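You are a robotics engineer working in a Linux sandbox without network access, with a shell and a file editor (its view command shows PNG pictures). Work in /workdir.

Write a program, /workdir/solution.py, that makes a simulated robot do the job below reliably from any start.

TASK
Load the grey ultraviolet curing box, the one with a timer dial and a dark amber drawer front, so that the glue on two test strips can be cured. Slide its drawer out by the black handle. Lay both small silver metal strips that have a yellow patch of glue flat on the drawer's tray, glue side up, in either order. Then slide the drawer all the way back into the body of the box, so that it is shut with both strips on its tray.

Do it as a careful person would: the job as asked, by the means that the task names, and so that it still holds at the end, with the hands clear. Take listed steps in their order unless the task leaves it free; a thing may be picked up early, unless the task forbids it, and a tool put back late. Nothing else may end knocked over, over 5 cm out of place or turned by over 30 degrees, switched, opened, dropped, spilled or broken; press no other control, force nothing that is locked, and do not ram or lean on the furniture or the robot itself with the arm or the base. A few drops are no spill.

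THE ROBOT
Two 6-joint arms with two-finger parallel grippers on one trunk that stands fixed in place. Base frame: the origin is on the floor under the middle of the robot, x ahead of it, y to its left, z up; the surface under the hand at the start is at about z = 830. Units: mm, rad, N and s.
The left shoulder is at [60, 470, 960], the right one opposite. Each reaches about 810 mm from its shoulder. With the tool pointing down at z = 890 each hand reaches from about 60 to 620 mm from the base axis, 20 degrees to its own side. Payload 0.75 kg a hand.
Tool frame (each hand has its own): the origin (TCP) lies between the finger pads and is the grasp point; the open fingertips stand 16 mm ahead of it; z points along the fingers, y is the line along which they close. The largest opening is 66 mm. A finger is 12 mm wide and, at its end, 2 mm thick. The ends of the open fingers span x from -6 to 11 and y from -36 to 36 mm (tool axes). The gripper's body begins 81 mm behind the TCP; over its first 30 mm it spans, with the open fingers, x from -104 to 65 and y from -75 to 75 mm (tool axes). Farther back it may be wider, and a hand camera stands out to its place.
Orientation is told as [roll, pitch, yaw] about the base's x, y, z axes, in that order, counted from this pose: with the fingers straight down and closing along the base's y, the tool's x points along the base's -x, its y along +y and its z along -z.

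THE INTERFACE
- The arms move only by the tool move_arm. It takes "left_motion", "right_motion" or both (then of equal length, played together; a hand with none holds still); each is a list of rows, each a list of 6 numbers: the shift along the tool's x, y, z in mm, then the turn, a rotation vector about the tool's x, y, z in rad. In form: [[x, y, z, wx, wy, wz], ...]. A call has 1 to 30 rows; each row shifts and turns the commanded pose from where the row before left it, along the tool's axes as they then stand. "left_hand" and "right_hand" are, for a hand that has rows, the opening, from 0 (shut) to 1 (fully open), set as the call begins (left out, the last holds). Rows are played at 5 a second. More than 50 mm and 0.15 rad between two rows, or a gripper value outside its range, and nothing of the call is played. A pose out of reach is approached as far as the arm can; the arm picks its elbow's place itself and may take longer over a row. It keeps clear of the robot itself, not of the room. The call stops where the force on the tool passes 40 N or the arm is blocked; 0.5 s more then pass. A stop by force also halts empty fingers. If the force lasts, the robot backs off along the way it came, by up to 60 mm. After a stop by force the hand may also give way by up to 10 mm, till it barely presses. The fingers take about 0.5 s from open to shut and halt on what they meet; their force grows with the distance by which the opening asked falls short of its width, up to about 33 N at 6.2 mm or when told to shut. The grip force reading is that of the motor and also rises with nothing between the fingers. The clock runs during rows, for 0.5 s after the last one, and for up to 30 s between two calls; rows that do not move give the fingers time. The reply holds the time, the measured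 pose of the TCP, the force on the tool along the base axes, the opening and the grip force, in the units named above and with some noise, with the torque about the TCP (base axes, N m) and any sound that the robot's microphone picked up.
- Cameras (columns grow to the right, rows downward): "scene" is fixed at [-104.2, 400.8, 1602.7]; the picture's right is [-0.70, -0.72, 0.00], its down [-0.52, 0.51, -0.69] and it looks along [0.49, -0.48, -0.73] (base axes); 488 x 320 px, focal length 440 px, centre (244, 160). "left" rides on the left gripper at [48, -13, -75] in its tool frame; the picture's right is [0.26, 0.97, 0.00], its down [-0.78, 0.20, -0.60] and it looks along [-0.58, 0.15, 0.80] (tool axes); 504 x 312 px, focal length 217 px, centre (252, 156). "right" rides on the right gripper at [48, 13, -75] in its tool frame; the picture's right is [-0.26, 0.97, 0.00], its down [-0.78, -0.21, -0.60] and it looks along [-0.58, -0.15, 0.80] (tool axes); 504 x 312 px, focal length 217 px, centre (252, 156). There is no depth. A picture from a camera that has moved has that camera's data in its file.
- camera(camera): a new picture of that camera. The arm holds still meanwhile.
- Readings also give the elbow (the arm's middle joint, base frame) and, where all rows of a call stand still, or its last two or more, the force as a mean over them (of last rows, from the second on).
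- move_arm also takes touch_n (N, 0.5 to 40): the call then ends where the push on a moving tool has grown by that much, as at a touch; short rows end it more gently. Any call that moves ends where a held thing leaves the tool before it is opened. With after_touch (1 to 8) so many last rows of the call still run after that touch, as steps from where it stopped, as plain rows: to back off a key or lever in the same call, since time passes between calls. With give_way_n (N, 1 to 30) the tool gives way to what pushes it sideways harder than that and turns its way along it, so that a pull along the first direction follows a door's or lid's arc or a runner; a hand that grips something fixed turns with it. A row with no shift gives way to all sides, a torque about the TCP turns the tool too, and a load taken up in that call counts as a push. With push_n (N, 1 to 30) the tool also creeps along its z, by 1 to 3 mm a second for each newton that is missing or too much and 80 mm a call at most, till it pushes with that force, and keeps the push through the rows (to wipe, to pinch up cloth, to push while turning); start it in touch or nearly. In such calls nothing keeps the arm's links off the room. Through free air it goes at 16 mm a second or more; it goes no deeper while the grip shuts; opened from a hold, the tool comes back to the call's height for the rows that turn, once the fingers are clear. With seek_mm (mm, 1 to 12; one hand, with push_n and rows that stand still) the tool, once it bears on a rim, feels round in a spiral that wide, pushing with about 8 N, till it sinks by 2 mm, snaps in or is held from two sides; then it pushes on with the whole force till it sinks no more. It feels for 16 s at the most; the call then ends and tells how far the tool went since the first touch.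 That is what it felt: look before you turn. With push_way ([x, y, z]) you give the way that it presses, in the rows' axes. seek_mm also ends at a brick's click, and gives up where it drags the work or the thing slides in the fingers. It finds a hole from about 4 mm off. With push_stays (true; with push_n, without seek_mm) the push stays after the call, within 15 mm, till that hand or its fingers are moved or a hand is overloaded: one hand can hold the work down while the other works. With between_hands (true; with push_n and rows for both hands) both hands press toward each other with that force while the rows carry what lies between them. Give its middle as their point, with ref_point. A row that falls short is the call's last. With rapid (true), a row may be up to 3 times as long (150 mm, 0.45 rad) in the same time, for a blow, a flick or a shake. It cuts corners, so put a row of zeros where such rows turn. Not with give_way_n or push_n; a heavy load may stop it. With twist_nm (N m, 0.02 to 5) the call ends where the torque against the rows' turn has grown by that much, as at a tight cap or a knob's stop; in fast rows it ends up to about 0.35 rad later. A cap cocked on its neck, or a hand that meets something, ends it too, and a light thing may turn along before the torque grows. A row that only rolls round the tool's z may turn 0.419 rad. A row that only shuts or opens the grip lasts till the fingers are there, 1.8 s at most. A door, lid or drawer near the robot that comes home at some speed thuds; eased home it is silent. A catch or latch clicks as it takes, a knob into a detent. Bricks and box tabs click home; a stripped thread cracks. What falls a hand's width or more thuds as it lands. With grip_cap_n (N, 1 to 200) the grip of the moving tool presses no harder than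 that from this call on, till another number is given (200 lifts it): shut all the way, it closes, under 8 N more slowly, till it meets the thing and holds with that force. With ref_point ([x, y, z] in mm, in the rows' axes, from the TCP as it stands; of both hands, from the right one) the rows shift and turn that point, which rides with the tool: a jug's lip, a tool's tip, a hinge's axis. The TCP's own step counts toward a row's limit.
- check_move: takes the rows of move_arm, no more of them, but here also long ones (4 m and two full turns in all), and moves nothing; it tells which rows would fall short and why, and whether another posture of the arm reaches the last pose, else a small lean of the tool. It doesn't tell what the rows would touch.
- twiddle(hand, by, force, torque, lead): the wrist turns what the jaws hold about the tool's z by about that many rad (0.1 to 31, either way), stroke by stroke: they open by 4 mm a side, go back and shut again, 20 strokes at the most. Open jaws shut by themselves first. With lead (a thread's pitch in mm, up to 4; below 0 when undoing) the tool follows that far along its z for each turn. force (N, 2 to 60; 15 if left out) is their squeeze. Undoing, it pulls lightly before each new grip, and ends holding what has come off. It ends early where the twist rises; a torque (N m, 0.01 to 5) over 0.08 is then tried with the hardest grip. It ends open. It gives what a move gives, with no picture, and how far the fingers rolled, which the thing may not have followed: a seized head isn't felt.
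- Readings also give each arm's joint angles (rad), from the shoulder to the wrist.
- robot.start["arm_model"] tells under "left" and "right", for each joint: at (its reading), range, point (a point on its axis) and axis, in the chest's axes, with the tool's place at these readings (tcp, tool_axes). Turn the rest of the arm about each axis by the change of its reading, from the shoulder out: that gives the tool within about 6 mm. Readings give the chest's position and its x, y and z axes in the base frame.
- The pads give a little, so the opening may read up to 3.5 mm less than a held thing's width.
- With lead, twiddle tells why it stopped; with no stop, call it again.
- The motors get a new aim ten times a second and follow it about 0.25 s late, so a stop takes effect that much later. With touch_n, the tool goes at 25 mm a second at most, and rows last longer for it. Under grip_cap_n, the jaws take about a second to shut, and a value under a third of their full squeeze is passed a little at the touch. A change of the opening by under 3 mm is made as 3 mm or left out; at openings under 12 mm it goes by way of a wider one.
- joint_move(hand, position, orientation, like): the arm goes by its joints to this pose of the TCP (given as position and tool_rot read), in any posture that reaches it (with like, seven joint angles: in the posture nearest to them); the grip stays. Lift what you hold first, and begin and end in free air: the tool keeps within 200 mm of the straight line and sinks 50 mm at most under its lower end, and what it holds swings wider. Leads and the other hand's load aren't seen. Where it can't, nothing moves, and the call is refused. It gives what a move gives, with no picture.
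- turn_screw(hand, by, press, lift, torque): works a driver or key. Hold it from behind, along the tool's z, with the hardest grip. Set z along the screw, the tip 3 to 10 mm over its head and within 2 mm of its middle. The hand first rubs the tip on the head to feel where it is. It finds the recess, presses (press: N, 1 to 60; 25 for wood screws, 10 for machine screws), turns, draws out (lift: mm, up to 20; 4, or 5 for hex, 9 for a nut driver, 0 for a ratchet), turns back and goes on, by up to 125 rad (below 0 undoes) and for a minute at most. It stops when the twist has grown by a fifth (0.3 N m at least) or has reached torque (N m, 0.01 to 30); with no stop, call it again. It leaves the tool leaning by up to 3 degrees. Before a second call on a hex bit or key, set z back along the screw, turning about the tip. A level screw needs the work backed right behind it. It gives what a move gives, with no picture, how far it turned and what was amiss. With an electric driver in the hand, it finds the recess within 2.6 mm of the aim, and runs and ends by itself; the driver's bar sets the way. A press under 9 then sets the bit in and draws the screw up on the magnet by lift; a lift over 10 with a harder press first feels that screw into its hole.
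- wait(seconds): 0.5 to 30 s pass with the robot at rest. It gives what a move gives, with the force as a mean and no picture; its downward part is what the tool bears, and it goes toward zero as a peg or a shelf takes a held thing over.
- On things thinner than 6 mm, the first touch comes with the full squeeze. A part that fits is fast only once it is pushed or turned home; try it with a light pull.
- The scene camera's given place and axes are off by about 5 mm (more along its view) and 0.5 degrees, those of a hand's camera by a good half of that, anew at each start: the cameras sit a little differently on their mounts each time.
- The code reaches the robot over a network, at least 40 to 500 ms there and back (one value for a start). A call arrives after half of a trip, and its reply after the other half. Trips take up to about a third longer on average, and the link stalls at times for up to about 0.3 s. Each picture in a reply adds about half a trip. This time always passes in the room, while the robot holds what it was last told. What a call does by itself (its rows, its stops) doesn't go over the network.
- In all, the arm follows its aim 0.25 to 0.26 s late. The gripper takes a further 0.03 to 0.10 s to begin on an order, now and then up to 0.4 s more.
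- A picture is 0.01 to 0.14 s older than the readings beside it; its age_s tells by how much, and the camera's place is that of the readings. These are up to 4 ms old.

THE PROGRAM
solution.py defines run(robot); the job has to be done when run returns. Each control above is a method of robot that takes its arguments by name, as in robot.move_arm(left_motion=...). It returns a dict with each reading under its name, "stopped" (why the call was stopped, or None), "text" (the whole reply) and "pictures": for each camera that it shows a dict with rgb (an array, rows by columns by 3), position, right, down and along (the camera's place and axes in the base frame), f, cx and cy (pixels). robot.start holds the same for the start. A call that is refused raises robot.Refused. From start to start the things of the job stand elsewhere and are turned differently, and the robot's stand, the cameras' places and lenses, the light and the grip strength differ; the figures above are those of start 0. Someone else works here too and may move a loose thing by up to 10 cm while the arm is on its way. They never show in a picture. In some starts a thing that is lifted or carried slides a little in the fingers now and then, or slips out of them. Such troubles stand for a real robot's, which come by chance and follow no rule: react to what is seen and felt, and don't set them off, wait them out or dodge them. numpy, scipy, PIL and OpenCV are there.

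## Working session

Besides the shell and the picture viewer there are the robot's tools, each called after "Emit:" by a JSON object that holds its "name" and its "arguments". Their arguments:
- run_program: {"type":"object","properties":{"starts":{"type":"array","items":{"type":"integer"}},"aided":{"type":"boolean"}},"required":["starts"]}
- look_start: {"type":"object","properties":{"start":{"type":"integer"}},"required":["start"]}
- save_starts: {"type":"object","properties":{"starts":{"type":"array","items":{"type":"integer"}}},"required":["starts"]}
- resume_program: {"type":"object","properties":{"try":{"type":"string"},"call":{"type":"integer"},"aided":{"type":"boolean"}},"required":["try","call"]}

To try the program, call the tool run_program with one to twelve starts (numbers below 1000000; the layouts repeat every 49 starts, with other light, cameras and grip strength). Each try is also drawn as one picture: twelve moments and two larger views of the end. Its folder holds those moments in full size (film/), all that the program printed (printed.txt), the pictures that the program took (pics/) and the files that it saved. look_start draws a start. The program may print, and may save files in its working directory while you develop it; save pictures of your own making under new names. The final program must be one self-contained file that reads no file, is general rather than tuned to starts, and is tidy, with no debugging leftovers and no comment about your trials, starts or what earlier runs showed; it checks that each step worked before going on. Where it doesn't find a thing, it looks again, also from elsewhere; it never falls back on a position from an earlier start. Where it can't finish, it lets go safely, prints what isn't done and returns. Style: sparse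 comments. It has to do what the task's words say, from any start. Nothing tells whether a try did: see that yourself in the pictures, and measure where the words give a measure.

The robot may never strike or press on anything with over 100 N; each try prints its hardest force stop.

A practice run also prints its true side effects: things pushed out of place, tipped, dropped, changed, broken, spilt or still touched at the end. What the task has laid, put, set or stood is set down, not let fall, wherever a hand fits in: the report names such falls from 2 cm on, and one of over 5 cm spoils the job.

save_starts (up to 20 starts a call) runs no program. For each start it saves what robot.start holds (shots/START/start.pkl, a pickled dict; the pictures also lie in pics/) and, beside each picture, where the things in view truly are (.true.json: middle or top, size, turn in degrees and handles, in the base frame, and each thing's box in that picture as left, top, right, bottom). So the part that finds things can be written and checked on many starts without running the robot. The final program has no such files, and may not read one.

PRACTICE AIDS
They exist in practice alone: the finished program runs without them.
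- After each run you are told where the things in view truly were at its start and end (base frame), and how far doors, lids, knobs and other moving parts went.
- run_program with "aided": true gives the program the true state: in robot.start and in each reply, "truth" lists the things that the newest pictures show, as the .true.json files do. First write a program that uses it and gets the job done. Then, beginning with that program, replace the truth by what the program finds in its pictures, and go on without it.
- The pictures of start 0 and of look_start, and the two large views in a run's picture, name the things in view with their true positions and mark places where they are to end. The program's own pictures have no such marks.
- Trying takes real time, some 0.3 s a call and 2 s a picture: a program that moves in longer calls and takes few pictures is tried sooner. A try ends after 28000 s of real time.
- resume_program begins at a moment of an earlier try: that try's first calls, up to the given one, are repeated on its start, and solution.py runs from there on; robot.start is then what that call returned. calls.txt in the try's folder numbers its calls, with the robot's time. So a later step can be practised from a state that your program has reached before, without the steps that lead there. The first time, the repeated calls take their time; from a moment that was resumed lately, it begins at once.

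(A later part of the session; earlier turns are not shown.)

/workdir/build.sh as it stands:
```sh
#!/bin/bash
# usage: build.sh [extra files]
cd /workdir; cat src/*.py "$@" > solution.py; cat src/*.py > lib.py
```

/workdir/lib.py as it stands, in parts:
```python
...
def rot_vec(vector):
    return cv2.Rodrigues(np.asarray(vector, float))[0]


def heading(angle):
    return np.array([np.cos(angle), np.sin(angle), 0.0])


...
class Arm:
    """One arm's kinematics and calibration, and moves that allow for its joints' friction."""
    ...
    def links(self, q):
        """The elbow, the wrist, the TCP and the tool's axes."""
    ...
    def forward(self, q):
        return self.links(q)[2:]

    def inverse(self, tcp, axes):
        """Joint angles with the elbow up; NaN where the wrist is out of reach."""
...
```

Emit:
{"name": "run_program", "arguments": {"starts": [0,4,9,13,27,35], "aided": true}}

```text
start 0: the program ran to its end; ended at 114 s after 109 calls; force stops 0; side effects: none; picture: runs/007_start0/film.png
truly, at the start (base frame, mm): ultraviolet curing box drawer middle [587.0, 150.0, 867.0], slid to 0.0 (shut 0.0, open 200.0); glued coupon middle [303.0, -1.0, 834.0], turned -169.0 degrees; glued coupon middle [413.0, 126.0, 835.0], turned 101.0 degrees; ultraviolet curing box timer dial middle [490.0, 50.0, 1002.0], turned to 0.0 degrees (shut 0.0, open 160.0); ultraviolet curing box power button middle [497.0, 265.0, 978.0], slid to -0.0 (shut 0.0, open 3.0); ultraviolet curing box start button middle [497.0, 200.0, 978.0], slid to -0.0 (shut 0.0, open 3.0); ultraviolet curing box middle [650.0, 150.0, 945.0], turned -90.0 degrees; sheet mould middle [477.0, 510.0, 841.0], turned -90.0 degrees; mould top plate middle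 [546.0, 510.0, 853.0], turned -90.0 degrees; sixth compounding bench drawer middle [432.0, 95.0, 659.0], slid to 0.0 (shut 0.0, open 360.0)
truly, at the end (base frame, mm): ultraviolet curing box drawer middle [587.0, 150.0, 867.0], slid to 0.0 (shut 0.0, open 200.0); glued coupon middle [303.0, -1.0, 834.0], turned -169.0 degrees; glued coupon middle [413.0, 126.0, 835.0], turned 101.0 degrees; moisture analyser power button middle [465.0, -300.0, 903.0], slid to -0.0 (shut 0.0, open 3.0); ultraviolet curing box power button middle [497.0, 265.0, 978.0], slid to -0.0 (shut 0.0, open 3.0); sheet mould middle [477.0, 510.0, 841.0], turned -90.0 degrees; mould top plate middle [546.0, 510.0, 853.0], turned -90.0 degrees; ultraviolet curing box timer dial middle [490.0, 50.0, 1002.0], turned to 0.0 degrees (shut 0.0, open 160.0); ultraviolet curing box start button middle [497.0, 200.0, 978.0], slid to -0.0 (shut 0.0, open 3.0); moisture analyser lid middle [598.0, -350.0, 964.0], turned to -0.0 degrees (shut 0.0, open 85.0); compression button middle [350.0, -482.0, 836.0], turned -95.0 degrees; sheet mould middle [477.0, 710.0, 841.0], turned -90.0 degrees; mould top plate middle [546.0, 710.0, 853.0], turned -90.0 degrees; compression button middle [420.0, -482.0, 836.0], turned -90.0 degrees; moisture analyser middle [600.0, -350.0, 905.0], turned -90.0 degrees
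truly, parts that move: ultraviolet curing box drawer slides from 0 (shut) to 200 (open) mm: 0 at the start, 0 to 0 on the way, 0 at the end; ultraviolet curing box timer dial turns from 0 (shut) to 160 (open) degrees: 0 at the start, 0 to 0 on the way, 0 at the end; ultraviolet curing box power button slides from 0 (shut) to 3 (open) mm: -0 at the start, -0 to -0 on the way, -0 at the end; ultraviolet curing box start button slides from 0 (shut) to 3 (open) mm: -0 at the start, -0 to -0 on the way, -0 at the end; sixth compounding bench drawer slides from 0 (shut) to 360 (open) mm: 0 at the start, 0 to 0 on the way, 0 at the end; moisture analyser lid turns from 0 (shut) to 85 (open) degrees: -0 at the start, -0 to -0 on the way, -0 at the end; moisture analyser power button slides from 0 (shut) to 3 (open) mm: -0 at the start, -0 to -0 on the way, -0 at the end; hot press pump lever turns from 0 (shut) to 28 (open) degrees: -0 at the start, -0 to -0 on the way, -0 at the end
 117. -39.  49.  68.]
left True open [ 1.2  0.1 -0.8] settled [ 1.2  0.1 -0.8] 0 [-35.  -7. 110. -13.  55.  30.]
left True open [ 0.9  0.3 -1.6] settled [-0.6 -1.  -0.5] 1 [ -74.   17.  108.   72.   61. -116.]
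left True open [ 0.  -1.5 -1. ] settled [ 0.4  0.2 -0.9] 3 [-74.  18. 108.  72.  61. -27.]
left True open [ 0.2  0.5 -2.3] settled [0.4 0.6 1. ] 4 [-64.  28. 106.  85.  53. -36.]
left True open [ 1.4 -0.8 -4.3] settled [-0.1 -1.6 -0.2] 5 [-80.  14. 107.  70.  68. -24.]
left True open [-1.1 -0.5 -0.9] settled [-1.4  0.4  0. ] 1 [-57.  -6. 105.  27.  66. -65.]
left True open [-1.3 -0.5 -2.2] settled [0.7 0.2 0.4] 2 [  7. -10.  93.  -0.  97.   7.]
right True open [ 0.4 -0.4  0.8] settled [ 0.4 -0.4  0.8] 0 [ 63.   5.  87. -13.  82.  64.]
right True open [-1.7 -0.5 -0.1] settled [-1.1 -0.1 -0.6] 2 [ 79.  16.  84. -39.  62.  72.]
right True open [ 0.4 -1.4  1.6] settled [ 0.2  0.9 -1.1] 1 [ 78.  32.  75. -46.  52.  75.]
right True open [ 1.1 -1.5 -3. ] settled [ 0.5  0.1 -1.2] 2 [ 67.  31.  79. -25.  34.  38.]
skip right [350.    0.  920.    1.    0.9   0. ]
right True open [-1.7 -1.7 -4.7] settled [ 1.  -0.6 -0. ] 3 [ 58.  26.  85.  16.  36. -28.]
right True open [ 0.5  0.5 -1.9] settled [-0.  -0.5  1.3] 5 [ 61.  37.  62.   4.  67. -15.]
right True open [ 0.7 -0.2 -2.6] settled [ 1.3 -0.6  0.1] 5 [64. 44. 59. -6. 69. 36.]
right True open [-0.6 -0.7 -5.4] settled [ 0.2 -0.7  0.5] 1 [ 71.  38.  74. -31.  54.  72.]
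right True open [-1.   0.2 -1.5] settled [ 1.1 -0.9  0.1] 1 [ 79.  40.  70. -54.  70. 100.]
right True open [ 1.   0.3 -0.3] settled [ 1.   0.3 -0.3] 0 [ 62.  18.  81. -14.  66.  46.]
idth: 65.9
right_grasp_force: 0.2
right_joint angles: [1.079, 0.122, 0.0, 1.609, -0.25, 1.154, 0.805]
right_elbow: [105.0, -385.0, 1249.8]
right joints allow a turn about the tool's z of: [2.269, -3.84]
chest position: [0.1, 0.1, 960.0]
chest axes: [[1.0, 0.0, 0.0], [0.0, 1.0, 0.0], [0.0, 0.0, 1.0]]
joint_move [ 309.1 -101.  1026.1] [308.9, -100.1, 1014.4] 95.8 [308.0, -101.4, 1020.9] 96.9 None clock: 96.9
left_position: [305.8, 500.0, 1096.9]
left_tool_rot: [-0.003, 0.005, 0.004]
left_contact_force: [-2.0, -0.6, 0.0]
left_wrist_torque: [0.05, -0.03, -0.03]
left_width: 65.9
left_grasp_force:
right True open [-1.3 -0.  -9. ] settled [ 0.9 -0.7  0.3] 2 [ 63.   5.  86. -14.  82.  64.]
right True open [ -2.   -1.5 -14.1] settled [-1.7  0.   0.6] 5 [ 78.  31.  75. -45.  52.  75.]
right True open [ 0.1  1.9 -9.8] settled [-0.1 -1.5 -2.1] 5 [ 63.   5.  87. -13.  82.  64.]

start 4: the program ran to its end; ended at 107 s after 113 calls; force stops 0; side effects: none; picture: runs/007_start4/film.png
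truly, at the start (base frame, mm): ultraviolet curing box drawer middle [687.0, 200.0, 867.0], slid to 0.0 (shut 0.0, open 200.0); glued coupon middle [533.0, -91.0, 834.0], turned 54.0 degrees; glued coupon middle [636.0, -124.0, 835.0], turned 53.0 degrees; ultraviolet curing box start button middle [597.0, 250.0, 978.0], slid to -0.0 (shut 0.0, open 3.0); ultraviolet curing box power button middle [597.0, 315.0, 978.0], slid to -0.0 (shut 0.0, open 3.0); ultraviolet curing box timer dial middle [590.0, 100.0, 1002.0], turned to 0.0 degrees (shut 0.0, open 160.0); moisture analyser power button middle [565.0, -250.0, 903.0], slid to -0.0 (shut 0.0, open 3.0); ultraviolet curing box middle [750.0, 200.0, 945.0], turned -90.0 degrees; moisture analyser start button middle [565.0, -350.0, 903.0], slid to -0.0 (shut 0.0, open 3.0)
truly, at the end (base frame, mm): ultraviolet curing box drawer middle [687.0, 200.0, 867.0], slid to 0.0 (shut 0.0, open 200.0); glued coupon middle [533.0, -91.0, 834.0], turned 54.0 degrees; glued coupon middle [636.0, -124.0, 835.0], turned 53.0 degrees; moisture analyser power button middle [565.0, -250.0, 903.0], slid to -0.0 (shut 0.0, open 3.0); ultraviolet curing box timer dial middle [590.0, 100.0, 1002.0], turned to 0.0 degrees (shut 0.0, open 160.0); ultraviolet curing box power button middle [597.0, 315.0, 978.0], slid to -0.0 (shut 0.0, open 3.0); moisture analyser lid middle [698.0, -300.0, 964.0], turned to -0.0 degrees (shut 0.0, open 85.0); ultraviolet curing box start button middle [597.0, 250.0, 978.0], slid to -0.0 (shut 0.0, open 3.0); sheet mould middle [577.0, 560.0, 841.0], turned -90.0 degrees; mould top plate middle [646.0, 560.0, 853.0], turned -90.0 degrees; moisture analyser middle [700.0, -300.0, 905.0], turned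 -90.0 degrees
truly, parts that move: ultraviolet curing box drawer slides from 0 (shut) to 200 (open) mm: 0 at the start, 0 to 0 on the way, 0 at the end; ultraviolet curing box start button slides from 0 (shut) to 3 (open) mm: -0 at the start, -0 to -0 on the way, -0 at the end; ultraviolet curing box power button slides from 0 (shut) to 3 (open) mm: -0 at the start, -0 to -0 on the way, -0 at the end; ultraviolet curing box timer dial turns from 0 (shut) to 160 (open) degrees: 0 at the start, 0 to 0 on the way, 0 at the end; moisture analyser power button slides from 0 (shut) to 3 (open) mm: -0 at the start, -0 to -0 on the way, -0 at the end; moisture analyser start button slides from 0 (shut) to 3 (open) mm: -0 at the start, -0 to -0 on the way, -0 at the end; moisture analyser lid turns from 0 (shut) to 85 (open) degrees: -0 at the start, -0 to -0 on the way, -0 at the end; sixth compounding bench drawer slides from 0 (shut) to 360 (open) mm: 0 at the start, 0 to 0 on the way, 0 at the end
 [ 0.5 -0.7  0.1] 1 [ -0.   9.  99. -42.  57.  79.]
left True open [-0.   0.6 -0.7] settled [-0.   0.6 -0.7] 0 [-17.   6.  98. -20.  60.  51.]
left True open [-0.4 -1.  -2.1] settled [-0.4 -0.7 -0.4] 3 [ -54.   17.  109.   81.   45. -112.]
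left True open [ 0.3  0.1 -1.6] settled [0.6 0.3 0.7] 3 [-55.  17. 108.  81.  45. -22.]
left True open [ 2.4 -1.7 -2. ] settled [-0.1 -0.   1.4] 3 [-47.  31. 102.  96.  40. -34.]
left True open [-0.9  0.1 -2.4] settled [-0.7 -0.4 -1. ] 4 [-60.  12. 110.  77.  51. -19.]
left True open [-0.5 -0.1  0.7] settled [-0.5 -0.1  0.7] 0 [-35.   1.  98.  20.  57. -42.]
left True open [ 0.2  0.2 -1.8] settled [ 0.3  1.3 -0.3] 2 [  7. -10.  93.   0.  96.   7.]
right True open [ 0.6  1.4 -1.9] settled [ 0.3 -0.3 -0.5] 4 [ 54.  23.  64. -12.  84.  54.]
right True open [-1.  -0.2 -5.3] settled [ 0.7 -1.2  0.2] 3 [ 68.  31.  64. -33.  61.  58.]
right True open [ 0.1 -0.7 -5.7] settled [ 0.5 -0.3 -1.3] 5 [ 68.  48.  48. -36.  55.  57.]
right True open [-1.  -0.9 -6.3] settled [-0.2 -1.  -0. ] 4 [ 59.  50.  48. -12.  44.  20.]
right True open [-1.6 -2.  -8.3] settled [0.3 0.4 0.7] 2 [ 51.  44.  69.  23.  18. -28.]
right True open [-2.6  0.9 -5.9] settled [ 0.8  0.2 -0.8] 2 [ 52.  46.  53.  17.  50. -31.]
skip right [410.   50.  950.    1.3   0.3   0. ]
skip right [410.   50.  900.    0.5   0.2   0. ]
right True open [-0.7  0.4 -5.6] settled [-0.7 -0.1  1.2] 4 [ 63.  56.  42. -25.  63.  56.]
right True open [-2.8  2.6 -5.7] settled [ 0.6 -1.   0.7] 3 [ 70.  56.  41. -50.  70.  83.]
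right True open [-0.   0.3 -3.6] settled [ 0.1 -0.5  0.1] 1 [ 54.  38.  52. -11.  74.  36.]
h: 66.0
right_grasp_force: 0.1
right_joint angles: [0.946, 0.468, 0.0, 1.094, -0.197, 1.299, 0.621]
right_elbow: [170.0, -317.0, 1201.1]
right joints allow a turn about the tool's z of: [2.443, -3.665]
chest position: [-0.1, 0.1, 960.1]
chest axes: [[1.0, 0.0, 0.0], [0.0, 1.0, 0.0], [0.0, 0.0, 1.0]]
joint_move [ 407.5  -50.7 1033.5] [408.6, -50.6, 1015.4] 87.8 [408.0, -51.1, 1023.2] 88.7 None clock: 88.7
left_position: [303.9, 500.2, 1099.3]
left_tool_rot: [0.0, -0.012, -0.002]
left_contact_force: [2.9, 0.3, -0.2]
left_wrist_torque: [0.02, -0.01, -0.03]
left_width: 66.0
left_grasp_force: 0
right True open [  0.5  -0.5 -14.7] settled [ 0.2  0.1 -8.7] 5 [ 54.  24.  64. -12.  84.  54.]
right True open [ -0.1   0.1 -19.6] settled [ -0.8  -0.3 -12.1] 5 [ 68.  49.  49. -36.  54.  57.]
right True open [  1.3   0.1 -10.9] settled [ 0.2  0.8 -1.2] 5 [ 54.  24.  63. -12.  84.  54.]

start 9: the program ran to its end; ended at 111 s after 112 calls; force stops 0; side effects: none; picture: runs/007_start9/film.png
truly, at the start (base frame, mm): ultraviolet curing box drawer middle [637.0, 150.0, 867.0], slid to 0.0 (shut 0.0, open 200.0); glued coupon middle [537.0, -111.0, 834.0], turned 75.0 degrees; glued coupon middle [565.0, -209.0, 835.0], turned 23.0 degrees; ultraviolet curing box start button middle [547.0, 200.0, 978.0], slid to -0.0 (shut 0.0, open 3.0); ultraviolet curing box timer dial middle [540.0, 50.0, 1002.0], turned to 0.0 degrees (shut 0.0, open 160.0); ultraviolet curing box power button middle [547.0, 265.0, 978.0], slid to -0.0 (shut 0.0, open 3.0); moisture analyser power button middle [515.0, -300.0, 903.0], slid to -0.0 (shut 0.0, open 3.0); moisture analyser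 start button middle [515.0, -400.0, 903.0], slid to -0.0 (shut 0.0, open 3.0); moisture analyser lid middle [648.0, -350.0, 964.0], turned to -0.0 degrees (shut 0.0, open 85.0); ultraviolet curing box middle [700.0, 150.0, 945.0], turned -90.0 degrees; sixth compounding bench drawer middle [482.0, 95.0, 659.0], slid to 0.0 (shut 0.0, open 360.0); moisture analyser middle [650.0, -350.0, 905.0], turned -90.0 degrees
truly, at the end (base frame, mm): ultraviolet curing box drawer middle [637.0, 150.0, 867.0], slid to 0.0 (shut 0.0, open 200.0); glued coupon middle [537.0, -111.0, 834.0], turned 75.0 degrees; glued coupon middle [565.0, -209.0, 835.0], turned 23.0 degrees; moisture analyser power button middle [515.0, -300.0, 903.0], slid to -0.0 (shut 0.0, open 3.0); ultraviolet curing box timer dial middle [540.0, 50.0, 1002.0], turned to 0.0 degrees (shut 0.0, open 160.0); moisture analyser start button middle [515.0, -400.0, 903.0], slid to -0.0 (shut 0.0, open 3.0); ultraviolet curing box power button middle [547.0, 265.0, 978.0], slid to -0.0 (shut 0.0, open 3.0); sheet mould middle [527.0, 510.0, 841.0], turned -90.0 degrees; mould top plate middle [596.0, 510.0, 853.0], turned -90.0 degrees; moisture analyser lid middle [648.0, -350.0, 964.0], turned to -0.0 degrees (shut 0.0, open 85.0); ultraviolet curing box start button middle [547.0, 200.0, 978.0], slid to -0.0 (shut 0.0, open 3.0); sheet mould middle [527.0, 710.0, 841.0], turned -90.0 degrees; mould top plate middle [596.0, 710.0, 853.0], turned -90.0 degrees; moisture analyser middle [650.0, -350.0, 905.0], turned -90.0 degrees
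truly, parts that move: ultraviolet curing box drawer slides from 0 (shut) to 200 (open) mm: 0 at the start, 0 to 0 on the way, 0 at the end; ultraviolet curing box start button slides from 0 (shut) to 3 (open) mm: -0 at the start, -0 to -0 on the way, -0 at the end; ultraviolet curing box timer dial turns from 0 (shut) to 160 (open) degrees: 0 at the start, 0 to 0 on the way, 0 at the end; ultraviolet curing box power button slides from 0 (shut) to 3 (open) mm: -0 at the start, -0 to -0 on the way, -0 at the end; moisture analyser power button slides from 0 (shut) to 3 (open) mm: -0 at the start, -0 to -0 on the way, -0 at the end; moisture analyser start button slides from 0 (shut) to 3 (open) mm: -0 at the start, -0 to -0 on the way, -0 at the end; moisture analyser lid turns from 0 (shut) to 85 (open) degrees: -0 at the start, -0 to -0 on the way, -0 at the end; sixth compounding bench drawer slides from 0 (shut) to 360 (open) mm: 0 at the start, 0 to 0 on the way, 0 at the end
8. -40.  50.  70.]
left True open [-0.4  0.7 -1.9] settled [ 0.7 -0.4 -0.1] 2 [-29.   1. 103. -15.  56.  37.]
left True open [ 0.2  1.  -1.7] settled [ 0.4  0.4 -0.4] 2 [ -66.   20.  104.   75.   55. -113.]
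left True open [ 0.2 -0.2 -1.2] settled [ 0.2 -0.2 -1.2] 0 [-66.  21. 104.  75.  55. -24.]
left True open [-0.3 -0.6 -3. ] settled [-0.6 -1.4  0. ] 5 [-57.  32. 100.  88.  48. -32.]
left True open [-1.5 -0.1 -2.4] settled [-0.8  0.1  0.6] 4 [-71.  16. 105.  73.  61. -22.]
left True open [-0.5  1.1 -0.3] settled [-0.5  1.1 -0.3] 0 [-48.  -0. 100.  25.  62. -57.]
left True open [ 0.5  0.5 -3.5] settled [-0.6  0.1  0.6] 2 [  7. -10.  93.  -0.  97.   7.]
right True open [-0.2 -0.  -1.1] settled [-0.2 -0.  -1.1] 0 [ 56.  10.  81. -13.  81.  57.]
right True open [-1.8 -1.  -4.2] settled [-0.2  0.3 -0.9] 2 [ 72.  19.  81. -36.  58.  66.]
right True open [ 0.8 -1.2 -3. ] settled [ 0.8 -0.1 -1.1] 4 [ 72.  34.  71. -43.  49.  68.]
right True open [ 0.7 -0.8 -4. ] settled [ 0.6 -0.9 -1.4] 5 [ 61.  35.  73. -18.  34.  27.]
skip right [400.    0.  920.    1.    0.9   0. ]
right True open [ 0.  -1.2 -5.2] settled [ 0.2 -0.3  1.2] 1 [ 53.  31.  77.  20.  41. -34.]
right True open [-0.8 -0.4 -4.3] settled [0.9 0.4 0.9] 5 [ 56.  43.  51.   5.  71. -21.]
right True open [-0.2  0.  -6.2] settled [-0.1  0.9  1. ] 5 [59. 49. 50. -5. 72. 30.]
right True open [-0.6 -0.6 -5.6] settled [ 0.7 -0.3 -0.2] 1 [ 66.  42.  68. -29.  54.  65.]
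right True open [-0.7  0.1 -4.1] settled [-0.4 -0.8 -0.1] 4 [ 74.  42.  67. -54.  65.  95.]
right True open [ 1.2  0.1 -1.2] settled [-0.3  0.4  1.3] 1 [ 56.  23.  74. -12.  67.  39.]
th: 65.9
right_grasp_force: 0.0
right_joint angles: [0.974, 0.206, 0.0, 1.489, -0.213, 1.166, 0.684]
right_elbow: [126.9, -371.1, 1242.0]
right joints allow a turn about the tool's z of: [2.269, -3.665]
chest position: [0.1, 0.2, 960.0]
chest axes: [[1.0, 0.0, 0.0], [0.0, 1.0, 0.0], [0.0, 0.0, 1.0]]
joint_move [ 354.8 -100.9 1024.8] [358.4, -100.4, 1016.9] 90.8 [355.1, -102.5, 1017.3] 92.1 None clock: 92.1
left_position: [303.8, 499.0, 1100.4]
left_tool_rot: [0.005, -0.019, -0.003]
left_contact_force: [1.5, -0.4, 0.9]
left_wrist_torque: [-0.09, 0.01, -0.07]
left_width: 65.9
left_grasp_force:
right True open [-0.1  1.1 -9.4] settled [-0.9 -1.3 -0.8] 5 [ 56.   9.  81. -13.  81.  57.]
right True open [ -1.4  -1.3 -12.9] settled [-0.4 -0.9 -0.2] 5 [ 72.  34.  72. -43.  49.  68.]
right True open [-1.1  3.2 -9.6] settled [ 0.3  1.2 -3.9] 5 [ 56.  10.  81. -13.  81.  57.]

start 13: the program ran to its end; ended at 112 s after 116 calls; force stops 0; side effects: none; picture: runs/007_start13/film.png
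truly, at the start (base frame, mm): ultraviolet curing box drawer middle [537.0, 150.0, 867.0], slid to 0.0 (shut 0.0, open 200.0); glued coupon middle [285.0, -70.0, 834.0], turned -114.0 degrees; glued coupon middle [597.0, -89.0, 835.0], turned 68.0 degrees; ultraviolet curing box power button middle [447.0, 265.0, 978.0], slid to -0.0 (shut 0.0, open 3.0); ultraviolet curing box start button middle [447.0, 200.0, 978.0], slid to -0.0 (shut 0.0, open 3.0); ultraviolet curing box timer dial middle [440.0, 50.0, 1002.0], turned to 0.0 degrees (shut 0.0, open 160.0); ultraviolet curing box middle [600.0, 150.0, 945.0], turned -90.0 degrees; mould top plate middle [496.0, 510.0, 853.0], turned -90.0 degrees; sheet mould middle [427.0, 510.0, 841.0], turned -90.0 degrees; moisture analyser lid middle [548.0, -350.0, 964.0], turned to -0.0 degrees (shut 0.0, open 85.0); moisture analyser middle [550.0, -350.0, 905.0], turned -90.0 degrees
truly, at the end (base frame, mm): ultraviolet curing box drawer middle [537.0, 150.0, 867.0], slid to 0.0 (shut 0.0, open 200.0); glued coupon middle [285.0, -70.0, 834.0], turned -114.0 degrees; glued coupon middle [597.0, -89.0, 835.0], turned 68.0 degrees; moisture analyser power button middle [415.0, -300.0, 903.0], slid to -0.0 (shut 0.0, open 3.0); mould top plate middle [496.0, 510.0, 853.0], turned -90.0 degrees; ultraviolet curing box power button middle [447.0, 265.0, 978.0], slid to -0.0 (shut 0.0, open 3.0); sheet mould middle [427.0, 510.0, 841.0], turned -90.0 degrees; ultraviolet curing box timer dial middle [440.0, 50.0, 1002.0], turned to 0.0 degrees (shut 0.0, open 160.0); ultraviolet curing box start button middle [447.0, 200.0, 978.0], slid to -0.0 (shut 0.0, open 3.0); mould top plate middle [496.0, 710.0, 853.0],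 turned -90.0 degrees; sheet mould middle [427.0, 710.0, 841.0], turned -90.0 degrees; moisture analyser lid middle [548.0, -350.0, 964.0], turned to -0.0 degrees (shut 0.0, open 85.0); hot press pump lever middle [463.0, 895.0, 1073.0], turned to -0.0 degrees (shut 0.0, open 28.0); moisture analyser middle [550.0, -350.0, 905.0], turned -90.0 degrees
truly, parts that move: ultraviolet curing box drawer slides from 0 (shut) to 200 (open) mm: 0 at the start, 0 to 0 on the way, 0 at the end; ultraviolet curing box power button slides from 0 (shut) to 3 (open) mm: -0 at the start, -0 to -0 on the way, -0 at the end; ultraviolet curing box start button slides from 0 (shut) to 3 (open) mm: -0 at the start, -0 to -0 on the way, -0 at the end; ultraviolet curing box timer dial turns from 0 (shut) to 160 (open) degrees: 0 at the start, 0 to 0 on the way, 0 at the end; moisture analyser lid turns from 0 (shut) to 85 (open) degrees: -0 at the start, -0 to -0 on the way, -0 at the end; moisture analyser power button slides from 0 (shut) to 3 (open) mm: -0 at the start, -0 to -0 on the way, -0 at the end; hot press pump lever turns from 0 (shut) to 28 (open) degrees: -0 at the start, -0 to -0 on the way, -0 at the end
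5. -36.  49.  62.]
left True open [ 1.   3.3 -2.7] settled [0.8 0.6 0. ] 2 [-42. -15. 117.  -9.  55.  21.]
left True open [ 1.3 -1.9  1.2] settled [-0.1  0.   1.1] 3 [ -82.   15.  111.   69.   67. -119.]
left True open [ 0.1 -1.   0.7] settled [ 0.1 -1.   0.7] 0 [-83.  16. 110.  69.  68. -30.]
left True open [ 1.4  0.6 -2.1] settled [-0.7  0.8 -0.3] 3 [-71.  26. 110.  81.  58. -38.]
left True open [-1.9  2.  -1.4] settled [ 0.1 -0.4  0.8] 2 [-88.  13. 108.  66.  74. -28.]
left True open [-0.5  1.6 -0.7] settled [-0.9  0.2  0.9] 1 [-67. -11. 109.  29.  72. -74.]
left True open [ 0.2  2.7 -3.8] settled [-0.3  0.6 -1. ] 1 [  7. -10.  93.  -0.  97.   8.]
right True open [-0.3 -2.7 -0.9] settled [-0.2  1.  -0.5] 2 [ 72.   2.  90. -14.  84.  73.]
right True open [-1.9 -0.2 -1.8] settled [-2.7  0.5 -1.2] 5 [ 87.  15.  86. -40.  67.  79.]
right True open [ 0.3  0.9 -0.3] settled [ 0.3  0.9 -0.3] 0 [ 84.  31.  77. -47.  57.  80.]
right True open [ 1.7 -1.8 -5.9] settled [ 0.  -0.5  1.1] 3 [ 73.  28.  84. -31.  35.  48.]
skip right [300.    0.  920.    1.    0.9   0. ]
right True open [ 1.3 -0.6 -6.8] settled [ 1.  -0.1 -0.6] 3 [ 65.  22.  91.  10.  33. -18.]
right True open [-0.3  1.  -2.6] settled [-0.3  1.7  2.2] 5 [ 66.  33.  68.   2.  64. -10.]
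right True open [ 0.9 -0.6 -2.8] settled [-1.1 -1.4 -2.8] 5 [69. 40. 66. -7. 66. 42.]
right True open [-0.9 -1.5 -6.1] settled [ 0.7 -0.2 -0.2] 2 [ 77.  36.  78. -32.  56.  78.]
right True open [-0.5  1.1 -2.1] settled [ 0.3  0.  -0.4] 5 [ 85.  39.  72. -53.  73. 104.]
right True open [ 1.4 -1.2 -1.5] settled [-1.  -0.6 -0.1] 1 [ 69.  14.  86. -16.  67.  53.]
idth: 66.0
right_grasp_force: 0.0
right_joint angles: [1.201, 0.054, 0.0, 1.695, -0.279, 1.175, 0.93]
right_elbow: [87.2, -398.9, 1256.1]
right joints allow a turn about the tool's z of: [2.094, -3.84]
chest position: [-0.0, 0.0, 960.1]
chest axes: [[1.0, 0.0, 0.0], [0.0, 1.0, 0.0], [0.0, 0.0, 1.0]]
joint_move [ 256.2  -99.1 1026.8] [258.1, -100.8, 1015.4] 92.6 [257.0, -100.7, 1022.2] 93.7 None clock: 93.7
left_position: [302.9, 500.3, 1099.1]
left_tool_rot: [-0.003, -0.007, -0.007]
left_contact_force: [2.5, 0.7, 0.2]
left_wrist_torque: [-0.04, -0.04, 0.0]
left_width: 66.0
left_grasp_force: 
right True open [-1.2  0.5 -7.8] settled [ 0.2  0.3 -3.7] 5 [ 71.   2.  91. -14.  84.  72.]
right True open [ -0.9  -1.6 -10.8] settled [-0.3 -0.8 -1. ] 4 [ 84.  30.  77. -47.  56.  81.]
right True open [-2.1  0.3 -6.5] settled [-0.1 -0.8 -0.4] 5 [ 71.   1.  90. -14.  84.  73.]

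start 27: the program ran to its end; ended at 144 s after 124 calls; force stops 0; side effects: none; picture: runs/007_start27/film.png
truly, at the start (base frame, mm): ultraviolet curing box drawer middle [687.0, 150.0, 867.0], slid to 0.0 (shut 0.0, open 200.0); glued coupon middle [565.0, -47.0, 834.0], turned 166.0 degrees; glued coupon middle [716.0, -103.0, 835.0], turned -38.0 degrees; ultraviolet curing box start button middle [597.0, 200.0, 978.0], slid to -0.0 (shut 0.0, open 3.0); ultraviolet curing box power button middle [597.0, 265.0, 978.0], slid to -0.0 (shut 0.0, open 3.0); ultraviolet curing box timer dial middle [590.0, 50.0, 1002.0], turned to 0.0 degrees (shut 0.0, open 160.0); moisture analyser power button middle [565.0, -300.0, 903.0], slid to -0.0 (shut 0.0, open 3.0); ultraviolet curing box middle [750.0, 150.0, 945.0], turned -90.0 degrees; sheet mould middle [577.0, 510.0, 841.0], turned -90.0 degrees
truly, at the end (base frame, mm): ultraviolet curing box drawer middle [687.0, 150.0, 867.0], slid to 0.0 (shut 0.0, open 200.0); glued coupon middle [565.0, -47.0, 834.0], turned 166.0 degrees; glued coupon middle [716.0, -103.0, 835.0], turned -38.0 degrees; moisture analyser power button middle [565.0, -300.0, 903.0], slid to -0.0 (shut 0.0, open 3.0); ultraviolet curing box timer dial middle [590.0, 50.0, 1002.0], turned to 0.0 degrees (shut 0.0, open 160.0); ultraviolet curing box power button middle [597.0, 265.0, 978.0], slid to -0.0 (shut 0.0, open 3.0); sheet mould middle [577.0, 510.0, 841.0], turned -90.0 degrees; moisture analyser lid middle [698.0, -350.0, 964.0], turned to -0.0 degrees (shut 0.0, open 85.0); mould top plate middle [646.0, 510.0, 853.0], turned -90.0 degrees; ultraviolet curing box start button middle [597.0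, 200.0, 978.0], slid to -0.0 (shut 0.0, open 3.0); sheet mould middle [577.0, 710.0, 841.0], turned -90.0 degrees
truly, parts that move: ultraviolet curing box drawer slides from 0 (shut) to 200 (open) mm: 0 at the start, 0 to 0 on the way, 0 at the end; ultraviolet curing box start button slides from 0 (shut) to 3 (open) mm: -0 at the start, -0 to -0 on the way, -0 at the end; ultraviolet curing box power button slides from 0 (shut) to 3 (open) mm: -0 at the start, -0 to -0 on the way, -0 at the end; ultraviolet curing box timer dial turns from 0 (shut) to 160 (open) degrees: 0 at the start, 0 to 0 on the way, 0 at the end; moisture analyser power button slides from 0 (shut) to 3 (open) mm: -0 at the start, -0 to -0 on the way, -0 at the end; moisture analyser lid turns from 0 (shut) to 85 (open) degrees: -0 at the start, -0 to -0 on the way, -0 at the end; moisture analyser start button slides from 0 (shut) to 3 (open) mm: -0 at the start, -0 to -0 on the way, -0 at the end; sixth compounding bench drawer slides from 0 (shut) to 360 (open) mm: 0 at the start, 0 to 0 on the way, 0 at the end
.  -2.8] settled [-0.2 -0.7 -0.8] 3 [-25.   9.  94. -17.  57.  42.]
left True open [-1.9  0.7 -3.4] settled [ 0.7 -0.3 -1.3] 4 [ -58.   24.   99.   76.   49. -108.]
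left True open [-0.7 -1.1 -0.9] settled [ 0.7 -0.7 -0.2] 3 [-59.  24.  98.  76.  50. -19.]
left True open [-0.8  0.6 -2.4] settled [-0.3 -0.7  0.2] 4 [-51.  36.  92.  88.  44. -27.]
left True open [-2.   2.  -2.2] settled [-0.   0.9 -0.3] 4 [-64.  19. 101.  75.  55. -18.]
left True open [-0.5 -0.7  0.6] settled [-0.5 -0.7  0.6] 0 [-42.   6.  92.  22.  60. -50.]
left True open [-0.8 -1.3 -1.6] settled [-0.1  0.6  0.1] 2 [  7. -10.  93.   0.  97.   7.]
right True open [-1.8 -1.1 -1. ] settled [ 0.2  0.9 -0.1] 1 [ 50.  16.  74. -11.  81.  50.]
right True open [-2.9  1.2 -4.1] settled [-0.2 -1.2  0.4] 5 [ 65.  22.  77. -34.  56.  58.]
right True open [-1.4 -1.3 -2.4] settled [ 0.7 -0.3  0. ] 5 [ 66.  38.  66. -39.  47.  60.]
right True open [-0.5 -1.5 -5.3] settled [-1.  -0.2 -2.3] 5 [ 56.  41.  64. -12.  36.  18.]
right True open [ 0.6 -0.7 -7.5] settled [ 0.6 -0.4  0.2] 2 [ 47.  38.  81.  39.  16. -46.]
right True open [ 0.1 -1.  -4.3] settled [0.7 0.9 1.5] 5 [ 48.  37.  67.  21.  45. -38.]
right True open [ 0.3 -0.5 -5.2] settled [2.1 1.8 5. ] 5 [ 51.  51.  37.   6.  77. -24.]
right True open [-0.2 -0.6 -4.3] settled [0.3 0.2 0.1] 3 [55. 57. 36. -4. 78. 25.]
right True open [-1.  -0.  -7.6] settled [-0.8 -2.6 -4.4] 5 [ 61.  46.  60. -26.  55.  57.]
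right True open [-0.3  1.7 -2. ] settled [ 0.6 -0.9  0.8] 4 [ 68.  45.  61. -53.  63.  89.]
right True open [ 1.  -0.5 -3.9] settled [ 0.2 -1.  -0.3] 1 [ 50.  29.  65. -10.  69.  33.]
th: 66.0
right_grasp_force: 0.0
right_joint angles: [0.878, 0.312, 0.0, 1.339, -0.178, 1.196, 0.569]
right_elbow: [155.0, -356.1, 1227.1]
right joints allow a turn about the tool's z of: [2.443, -3.491]
chest position: [0.1, 0.1, 960.0]
chest axes: [[1.0, 0.0, 0.0], [0.0, 1.0, 0.0], [0.0, 0.0, 1.0]]
joint_move [ 407.6 -100.7 1032.3] [409.2, -101.7, 1015.2] 126.4 [408.5, -102.3, 1022.9] 127.8 None clock: 127.8
left_position: [305.2, 499.9, 1096.1]
left_tool_rot: [0.0, 0.005, -0.005]
left_contact_force: [-0.9, 0.0, -0.3]
left_wrist_torque: [-0.03, -0.01, 0.0]
left_width: 66.0
left_grasp_force: 0
right True open [ -1.1  -0.3 -11.8] settled [-0.3 -1.   0.9] 2 [ 49.  15.  74. -11.  81.  51.]
right True open [ -1.7  -0.5 -15.4] settled [-1.1  0.8  0.4] 4 [ 66.  38.  65. -39.  47.  61.]
right True open [ -0.7   0.8 -11.8] settled [1.2 0.2 0.4] 3 [ 49.  15.  74. -12.  81.  50.]

start 35: the program ran to its end; ended at 110 s after 108 calls; force stops 0; side effects: none; picture: runs/007_start35/film.png
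truly, at the start (base frame, mm): ultraviolet curing box drawer middle [587.0, 200.0, 867.0], slid to 0.0 (shut 0.0, open 200.0); glued coupon middle [336.0, 64.0, 834.0], turned 95.0 degrees; glued coupon middle [459.0, -131.0, 835.0], turned 147.0 degrees; ultraviolet curing box power button middle [497.0, 315.0, 978.0], slid to -0.0 (shut 0.0, open 3.0); ultraviolet curing box start button middle [497.0, 250.0, 978.0], slid to -0.0 (shut 0.0, open 3.0); ultraviolet curing box timer dial middle [490.0, 100.0, 1002.0], turned to 0.0 degrees (shut 0.0, open 160.0); ultraviolet curing box middle [650.0, 200.0, 945.0], turned -90.0 degrees; moisture analyser power button middle [465.0, -250.0, 903.0], slid to -0.0 (shut 0.0, open 3.0); mould top plate middle [546.0, 560.0, 853.0], turned -90.0 degrees; sheet mould middle [477.0, 560.0, 841.0], turned -90.0 degrees; moisture analyser lid middle [598.0, -300.0, 964.0], turned to -0.0 degrees (shut 0.0, open 85.0)
truly, at the end (base frame, mm): ultraviolet curing box drawer middle [587.0, 200.0, 867.0], slid to 0.0 (shut 0.0, open 200.0); glued coupon middle [336.0, 64.0, 834.0], turned 95.0 degrees; glued coupon middle [459.0, -131.0, 835.0], turned 147.0 degrees; moisture analyser power button middle [465.0, -250.0, 903.0], slid to -0.0 (shut 0.0, open 3.0); ultraviolet curing box power button middle [497.0, 315.0, 978.0], slid to -0.0 (shut 0.0, open 3.0); sheet mould middle [477.0, 560.0, 841.0], turned -90.0 degrees; ultraviolet curing box timer dial middle [490.0, 100.0, 1002.0], turned to 0.0 degrees (shut 0.0, open 160.0); mould top plate middle [546.0, 560.0, 853.0], turned -90.0 degrees; ultraviolet curing box start button middle [497.0, 250.0, 978.0], slid to -0.0 (shut 0.0, open 3.0); moisture analyser lid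 middle [598.0, -300.0, 964.0], turned to -0.0 degrees (shut 0.0, open 85.0); sheet mould middle [477.0, 760.0, 841.0], turned -90.0 degrees; mould top plate middle [546.0, 760.0, 853.0], turned -90.0 degrees; moisture analyser middle [600.0, -300.0, 905.0], turned -90.0 degrees
truly, parts that move: ultraviolet curing box drawer slides from 0 (shut) to 200 (open) mm: 0 at the start, 0 to 0 on the way, 0 at the end; ultraviolet curing box power button slides from 0 (shut) to 3 (open) mm: -0 at the start, -0 to -0 on the way, -0 at the end; ultraviolet curing box start button slides from 0 (shut) to 3 (open) mm: -0 at the start, -0 to -0 on the way, -0 at the end; ultraviolet curing box timer dial turns from 0 (shut) to 160 (open) degrees: 0 at the start, 0 to 0 on the way, 0 at the end; moisture analyser power button slides from 0 (shut) to 3 (open) mm: -0 at the start, -0 to -0 on the way, -0 at the end; moisture analyser lid turns from 0 (shut) to 85 (open) degrees: -0 at the start, -0 to -0 on the way, -0 at the end; sixth compounding bench drawer slides from 0 (shut) to 360 (open) mm: 0 at the start, 0 to 0 on the way, 0 at the end; moisture analyser start button slides from 0 (shut) to 3 (open) mm: -0 at the start, -0 to -0 on the way, -0 at the end
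. -42.  56.  79.]
left True open [ 0.5  0.9 -2.3] settled [ 0.2  0.4 -1. ] 5 [-25. -13. 115. -16.  58.  42.]
left True open [ 0.7  0.4 -0.2] settled [ 0.7  0.4 -0.2] 0 [ -70.    9.  118.   75.   58. -117.]
left True open [ 1.1 -1.2 -0.2] settled [-0.6 -0.2 -1.2] 2 [-71.  10. 118.  75.  58. -29.]
left True open [ 2.2  1.6 -0.5] settled [-0.5 -0.3 -1.3] 2 [-60.  22. 116.  91.  50. -40.]
left True open [-0.7  0.7 -0.9] settled [-0.7  0.7 -0.9] 0 [-78.   6. 118.  72.  66. -26.]
left True open [-1.  -0.8 -0.2] settled [-1.  -0.8 -0.2] 0 [-50. -14. 112.  25.  64. -57.]
left True open [ 0.4 -1.2 -0.7] settled [ 0.4 -1.2 -0.7] 0 [  7. -10.  94.  -1.  96.   7.]
right True open [-1.8 -1.8  0.5] settled [-1.1  0.  -0.6] 5 [ 67.  13.  77. -14.  84.  67.]
right True open [-1.4  0.9 -0.7] settled [-0.1 -1.4 -0.3] 3 [ 80.  26.  72. -38.  66.  71.]
right True open [ 3.   0.1 -1.7] settled [-1.8 -0.2 -4.2] 5 [ 79.  41.  60. -43.  57.  71.]
right True open [-0.6 -1.9 -6.9] settled [-0.1  1.1 -0.3] 3 [ 69.  40.  65. -24.  40.  38.]
skip right [350.   50.  920.    1.    0.9   0. ]
right True open [ 0.6 -2.4 -7. ] settled [0.6 0.  0.8] 2 [ 61.  34.  72.  12.  40. -21.]
right True open [ 0.1 -0.9 -3.3] settled [-0.4  1.2 -1.1] 5 [ 63.  48.  44.   3.  73. -12.]
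right True open [-0.9 -0.7 -5.1] settled [-1.2  0.4 -0.1] 3 [66. 55. 40. -6. 77. 37.]
right True open [-0.9 -0.1 -6.7] settled [ 0.1 -0.1 -0.6] 1 [ 73.  48.  57. -29.  61.  69.]
right True open [-1.3  1.5 -3.3] settled [ 1.5 -1.   1.6] 5 [ 80.  50.  53. -52.  75.  94.]
right True open [-1.2  1.5 -1.9] settled [-0.7 -0.6 -0.5] 1 [ 65.  27.  69. -14.  71.  48.]
h: 65.9
right_grasp_force: 0.0
right_joint angles: [1.133, 0.274, 0.0, 1.395, -0.251, 1.236, 0.838]
right_elbow: [119.0, -344.8, 1233.0]
right joints allow a turn about the tool's z of: [2.094, -3.84]
chest position: [-0.0, -0.0, 959.9]
chest axes: [[1.0, 0.0, 0.0], [0.0, 1.0, 0.0], [0.0, 0.0, 1.0]]
joint_move [ 310.3  -52.7 1029.4] [308.1, -51.0, 1015.3] 93.4 [308.8, -52.7, 1022.5] 94.5 None clock: 94.5
left_position: [304.6, 500.8, 1095.2]
left_tool_rot: [-0.01, 0.006, 0.003]
left_contact_force: [-1.5, -0.8, -0.2]
left_wrist_torque: [0.01, -0.05, 0.02]
left_width: 65.9
left_grasp_force: 
right True open [ -0.5   1.  -11.9] settled [ 0.1 -0.7  0.9] 2 [ 66.  13.  76. -14.  84.  67.]
right True open [ -2.1  -1.2 -15.7] settled [-0.2 -0.3 -0.2] 3 [ 79.  41.  60. -43.  57.  71.]
right True open [-0.3 -0.1 -9.2] settled [-0.4 -2.6 -5.1] 5 [ 66.  13.  77. -14.  84.  67.]
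```

```bash
cd /workdir
cat > tmp/b2.py <<'E'
import sys,pickle,time; sys.path.insert(0,'.')
from lib import *
import matplotlib; matplotlib.use('Agg'); import matplotlib.pyplot as plt
E
python -c "import matplotlib" ; cat > tmp/b2.py <<'E'
import sys,pickle,time; sys.path.insert(0,'.')
from lib import *
np.set_printoptions(precision=2,suppress=True,linewidth=170)
class F: pass
rows=[]
for s in (0,4,9,13,27,35):
    d=pickle.load(open(f'runs/007_start{s}/data.pkl','rb')); r=F(); r.start=d['start']
    A={n:Arm(r,n) for n in ('left','right')}
    E=[e for e in d['extra'] if e[0]=='lag'][:-3]
    for e in E:
        _,n,q,lead,dq,mv=e; a=A[n]; el,wr,tcp,ax=a.links(q)
        re=np.hypot(*(el-a.shoulder)[:2])*np.sign(q[1]); rw=np.hypot(*(wr-a.shoulder)[:2]); rt=(tcp-a.shoulder)@heading(q[0])
        rows.append(np.r_[s,n=='right',re,rw,rt,np.degrees(lead),np.degrees(mv),np.degrees(dq)])
R=np.array(rows)
for j in range(6):
    print('joint',j)
    for sg in (1,-1):
        m=(sg*R[:,11+j]>3)&(sg*R[:,17+j]>0.05)
        x=R[m,3] if j<2 else R[m,4]-R[m,2]
        y=R[m,5+j]; p=np.polyfit(x/300,y,1)
        print(' ',sg,m.sum(),'mean %.2f sd %.2f'%(y.mean(),y.std()),p,'res %.2f'%np.std(y-np.polyval(p,x/300)),[round(float(y[(R[m,0]==s)&(R[m,1]==a)].mean()),2) if ((R[m,0]==s)&(R[m,1]==a)).any() else None for s in (0,4,9,13,27,35) for a in (0,1)])
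E
python tmp/b2.py
```

```text
joint 0
  1 61 mean 0.14 sd 0.30 [-0.05  0.2 ] res 0.30 [0.35, 0.15, 0.04, 0.08, 0.09, 0.12, -0.03, 0.13, 0.19, 0.18, 0.26, 0.05]
  -1 53 mean -0.16 sd 0.20 [-0.09 -0.05] res 0.20 [-0.19, -0.11, -0.24, -0.18, -0.21, -0.21, -0.23, -0.0, -0.11, -0.1, -0.17, -0.2]
joint 1
  1 50 mean 0.79 sd 0.23 [-0.02  0.82] res 0.23 [0.75, 1.03, 0.56, 0.56, 0.79, 0.82, 0.69, 0.69, 0.78, 0.92, 0.74, 0.97]
  -1 39 mean -1.19 sd 0.40 [-1.14  0.17] res 0.21 [-1.43, -1.19, -1.14, -1.4, -0.91, -1.38, -0.87, -1.29, -0.94, -1.46, -0.72, -1.45]
joint 2
  1 32 mean 0.38 sd 0.30 [0.29 0.03] res 0.30 [0.02, 0.32, 0.49, 0.5, 0.4, 0.69, 0.26, 0.23, 0.22, 0.77, 0.2, 0.45]
  -1 48 mean -0.61 sd 0.33 [ 0.12 -0.74] res 0.33 [-0.68, -0.66, -0.41, -0.44, -0.64, -0.77, -0.72, -0.31, -0.6, -0.86, -0.65, -0.62]
joint 3
  1 43 mean 0.41 sd 0.37 [ 1.47 -1.34] res 0.32 [0.07, 0.45, 0.39, 0.59, 0.62, 0.86, 0.24, 0.53, 0.34, 0.47, 0.01, 0.7]
  -1 66 mean -0.31 sd 0.31 [-0.31  0.04] res 0.31 [-0.61, -0.21, -0.12, -0.42, -0.28, -0.19, -0.51, -0.16, -0.2, -0.46, -0.54, -0.22]
joint 4
  1 47 mean 0.30 sd 0.24 [ 0.28 -0.02] res 0.24 [0.41, 0.5, 0.27, 0.17, 0.31, 0.31, 0.27, 0.21, 0.21, 0.36, 0.22, 0.46]
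  -1 49 mean -0.46 sd 0.26 [-0.8   0.51] res 0.24 [-0.41, -0.4, -0.23, -0.59, -0.46, -0.44, -0.51, -0.45, -0.59, -0.49, -0.42, -0.49]
joint 5
  1 65 mean 0.21 sd 0.35 [ 1.01 -0.92] res 0.33 [0.38, 0.11, 0.1, 0.32, 0.25, 0.22, 0.2, 0.01, 0.26, 0.25, 0.24, 0.26]
  -1 61 mean -0.27 sd 0.35 [-0.94  0.83] res 0.33 [-0.08, -0.24, -0.4, -0.32, -0.27, -0.57, -0.42, -0.13, -0.22, -0.34, -0.02, -0.38]Traceback (most recent call last):
  File "<string>", line 1, in <module>
    import matplotlib
ModuleNotFoundError: No module named 'matplotlib'
```

```bash
cd /workdir && cat > tmp/b3.py <<'E'
import sys,pickle,time; sys.path.insert(0,'.')
from lib import *
np.set_printoptions(precision=2,suppress=True,linewidth=170)
class F: pass
def seq(s):
    d=pickle.load(open(f'runs/007_start{s}/data.pkl','rb')); r=F(); r.start=d['start']
    A={n:Arm(r,n) for n in ('left','right')}; C={n:A[n].forward(A[n].command) for n in A}; out={n:[] for n in A}
    for name,k,o in d['log']:
        if name=='joint_move': break
        if name!='move_arm': continue
        n='left' if 'left_motion' in k else 'right'; p,R=C[n]
        for row in k[n+'_motion']: p=p+R@row[:3]; R=R@rot_vec(row[3:])
        C[n]=p,R; a=A[n]; a.reply=o
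        out[n].append((len(k[n+'_motion']),np.degrees(a.inverse(p,R)),np.degrees(a.joints)))
    return out
if __name__=='__main__':
    o=seq(27)['right']
    for i in range(14,48):
        print(o[i][0],'dcmd',(o[i][1]-o[i-1][1])[:5],'dq',(o[i][2]-o[i-1][2])[:5],'lead',(o[i][1]-o[i][2])[:5])
E
python tmp/b3.py
```

```text
1 dcmd [-0.14 -0.27 -0.28 -0.81 -0.09] dq [-0.23 -0.23 -0.4  -0.17  0.  ] lead [-0.23 -1.65 -0.6  -0.43 -0.26]
3 dcmd [-10.07   5.71  -1.34  28.2  -10.81] dq [-10.08   3.09  -0.8   27.27 -11.  ] lead [-0.22  0.96 -1.14  0.5  -0.07]
1 dcmd [ 0.03 -1.96 -0.52  0.1   0.51] dq [-0.11  0.   -0.86  0.52  0.4 ] lead [-0.07 -0.99 -0.8   0.08  0.04]
1 dcmd [ 0.39 -0.19  1.58 -0.78 -0.17] dq [ 0.11  0.    0.97 -0.4  -0.4 ] lead [ 0.21 -1.18 -0.19 -0.3   0.28]
1 dcmd [ 0.03 -0.19 -0.88 -0.02  0.23] dq [ 0.    0.   -0.8  -0.11  0.92] lead [ 0.24 -1.37 -0.27 -0.2  -0.41]
1 dcmd [ 0.03 -0.19  0.88  0.1  -0.68] dq [ 0.11 -0.11  0.23  0.29 -0.8 ] lead [ 0.16 -1.44  0.38 -0.39 -0.29]
1 dcmd [-0.42 -0.07 -0.06 -0.19  0.12] dq [ 0.    0.    0.17 -0.29  0.06] lead [-0.25 -1.51  0.15 -0.29 -0.22]
3 dcmd [ -9.07  -2.33  16.4   51.43 -20.33] dq [ -9.22  -2.01  15.58  50.19 -19.71] lead [-0.1  -1.84  0.96  0.95 -0.84]
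1 dcmd [ 0.42 -0.82  0.36  0.55 -0.54] dq [ 0.11 -0.86  0.92  2.29 -0.74] lead [ 0.22 -1.8   0.41 -0.8  -0.64]
1 dcmd [ 0.04  0.04 -1.38 -1.75  0.2 ] dq [ 0.    0.   -0.4  -1.26 -0.11] lead [ 0.26 -1.76 -0.58 -1.29 -0.32]
5 dcmd [  1.16   2.67 -13.55 -17.11  30.45] dq [  1.09   0.11 -13.41 -17.99  29.91] lead [ 0.33  0.79 -0.72 -0.41  0.22]
1 dcmd [ 0.08 -1.93 -0.1  -0.01 -0.08] dq [ 0.23  0.06 -0.29  0.    0.29] lead [ 0.18 -1.2  -0.53 -0.41 -0.14]
1 dcmd [-0.51 -0.4   1.15 -0.01 -0.43] dq [-0.11 -0.06  0.4  -0.11 -0.4 ] lead [-0.21 -1.54  0.22 -0.3  -0.17]
1 dcmd [-0.03 -0.34 -0.86  0.11  0.04] dq [-0.29 -0.11 -0.17  0.29  0.17] lead [ 0.04 -1.77 -0.47 -0.48 -0.31]
1 dcmd [ 0.38 -0.23 -0.04 -0.18 -0.13] dq [ 0.   -0.11 -0.4  -0.11  0.23] lead [ 0.43 -1.88 -0.12 -0.54 -0.67]
1 dcmd [ 0.25 -0.11  0.91 -0.06 -0.36] dq [ 0.29 -0.17  0.29 -0.06 -0.63] lead [ 0.39 -1.83  0.5  -0.55 -0.41]
4 dcmd [  3.12  16.77 -30.42 -15.11  32.83] dq [  3.27  14.09 -28.99 -15.41  31.91] lead [ 0.25  0.85 -0.92 -0.25  0.51]
1 dcmd [-0.   -2.07 -0.26  0.15  0.21] dq [ 0.    0.17 -0.8  -0.11  0.63] lead [ 0.25 -1.39 -0.39  0.02  0.09]
1 dcmd [-0.   -0.54  1.38  0.53 -0.72] dq [ 0.   -0.11  0.29  0.57 -0.11] lead [ 0.25 -1.81  0.71 -0.03 -0.52]
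1 dcmd [-0.   -0.42  0.25 -0.56 -0.31] dq [ 0.11 -0.17  0.4  -0.4  -0.4 ] lead [ 0.13 -2.06  0.56 -0.19 -0.42]
1 dcmd [-0.42 -0.25 -1.17  0.09  0.1 ] dq [-0.17  0.   -0.97  0.    0.4 ] lead [-0.12 -2.32  0.36 -0.09 -0.73]
1 dcmd [ 0.06 -0.25  0.92  0.09 -0.31] dq [ 0.   -0.4   0.29  0.11 -0.52] lead [-0.06 -2.17  1.   -0.11 -0.52]
7 dcmd [  3.79   9.15  -2.5  -10.69   1.44] dq [  3.5    6.3   -1.09 -10.49   0.92] lead [ 0.23  0.69 -0.41 -0.31  0.01]
1 dcmd [-0.02 -2.11  1.14  0.09 -0.51] dq [ 0.    0.    0.29  0.11 -0.11] lead [ 0.21 -1.42  0.44 -0.34 -0.39]
1 dcmd [-0.02 -0.55 -0.03 -0.03 -0.18] dq [ 0.    0.    0.11 -0.11 -0.17] lead [ 0.19 -1.98  0.29 -0.26 -0.39]
1 dcmd [-0.02 -0.55 -0.91  0.09 -0.  ] dq [ 0.   -0.52 -0.23  0.    0.  ] lead [ 0.18 -2.02 -0.38 -0.17 -0.39]
5 dcmd [  5.98  -9.78  24.97 -21.88 -23.18] dq [  5.96  -9.8   23.78 -21.49 -23.15] lead [ 0.2  -2.    0.81 -0.57 -0.42]
1 dcmd [-0.05 -0.83  0.17 -0.17 -0.12] dq [ 0.   -0.8   0.4  -0.4  -0.17] lead [ 0.15 -2.03  0.58 -0.33 -0.38]
1 dcmd [-0.05 -0.02 -1.26  0.85  0.05] dq [ 0.   -0.17 -0.57  0.57  0.  ] lead [ 0.1  -1.88 -0.1  -0.06 -0.33]
1 dcmd [-0.05  2.85  0.89 -0.56  0.05] dq [ 0.    0.17  0.17 -0.11 -0.23] lead [ 0.04  0.8   0.62 -0.5  -0.05]
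1 dcmd [-0.05 -0.02  0.17 -0.22  0.54] dq [ 0.    0.29  0.23 -0.4   0.23] lead [-0.01  0.49  0.56 -0.33  0.26]
1 dcmd [-0.05 -1.63 -0.06  0.18  0.05] dq [ 0.    0.    0.11 -0.06  0.52] lead [-0.06 -1.13  0.39 -0.09 -0.21]
4 dcmd [  7.84   1.35  -0.67 -26.98   8.52] dq [  7.62  -0.57   0.06 -26.64   7.96] lead [ 0.17  0.79 -0.33 -0.43  0.34]
1 dcmd [-0.42 -2.    1.08 -0.03  0.04] dq [-0.11  0.    0.8  -0.46  0.  ] lead [-0.15 -1.21 -0.05  0.    0.39]
```

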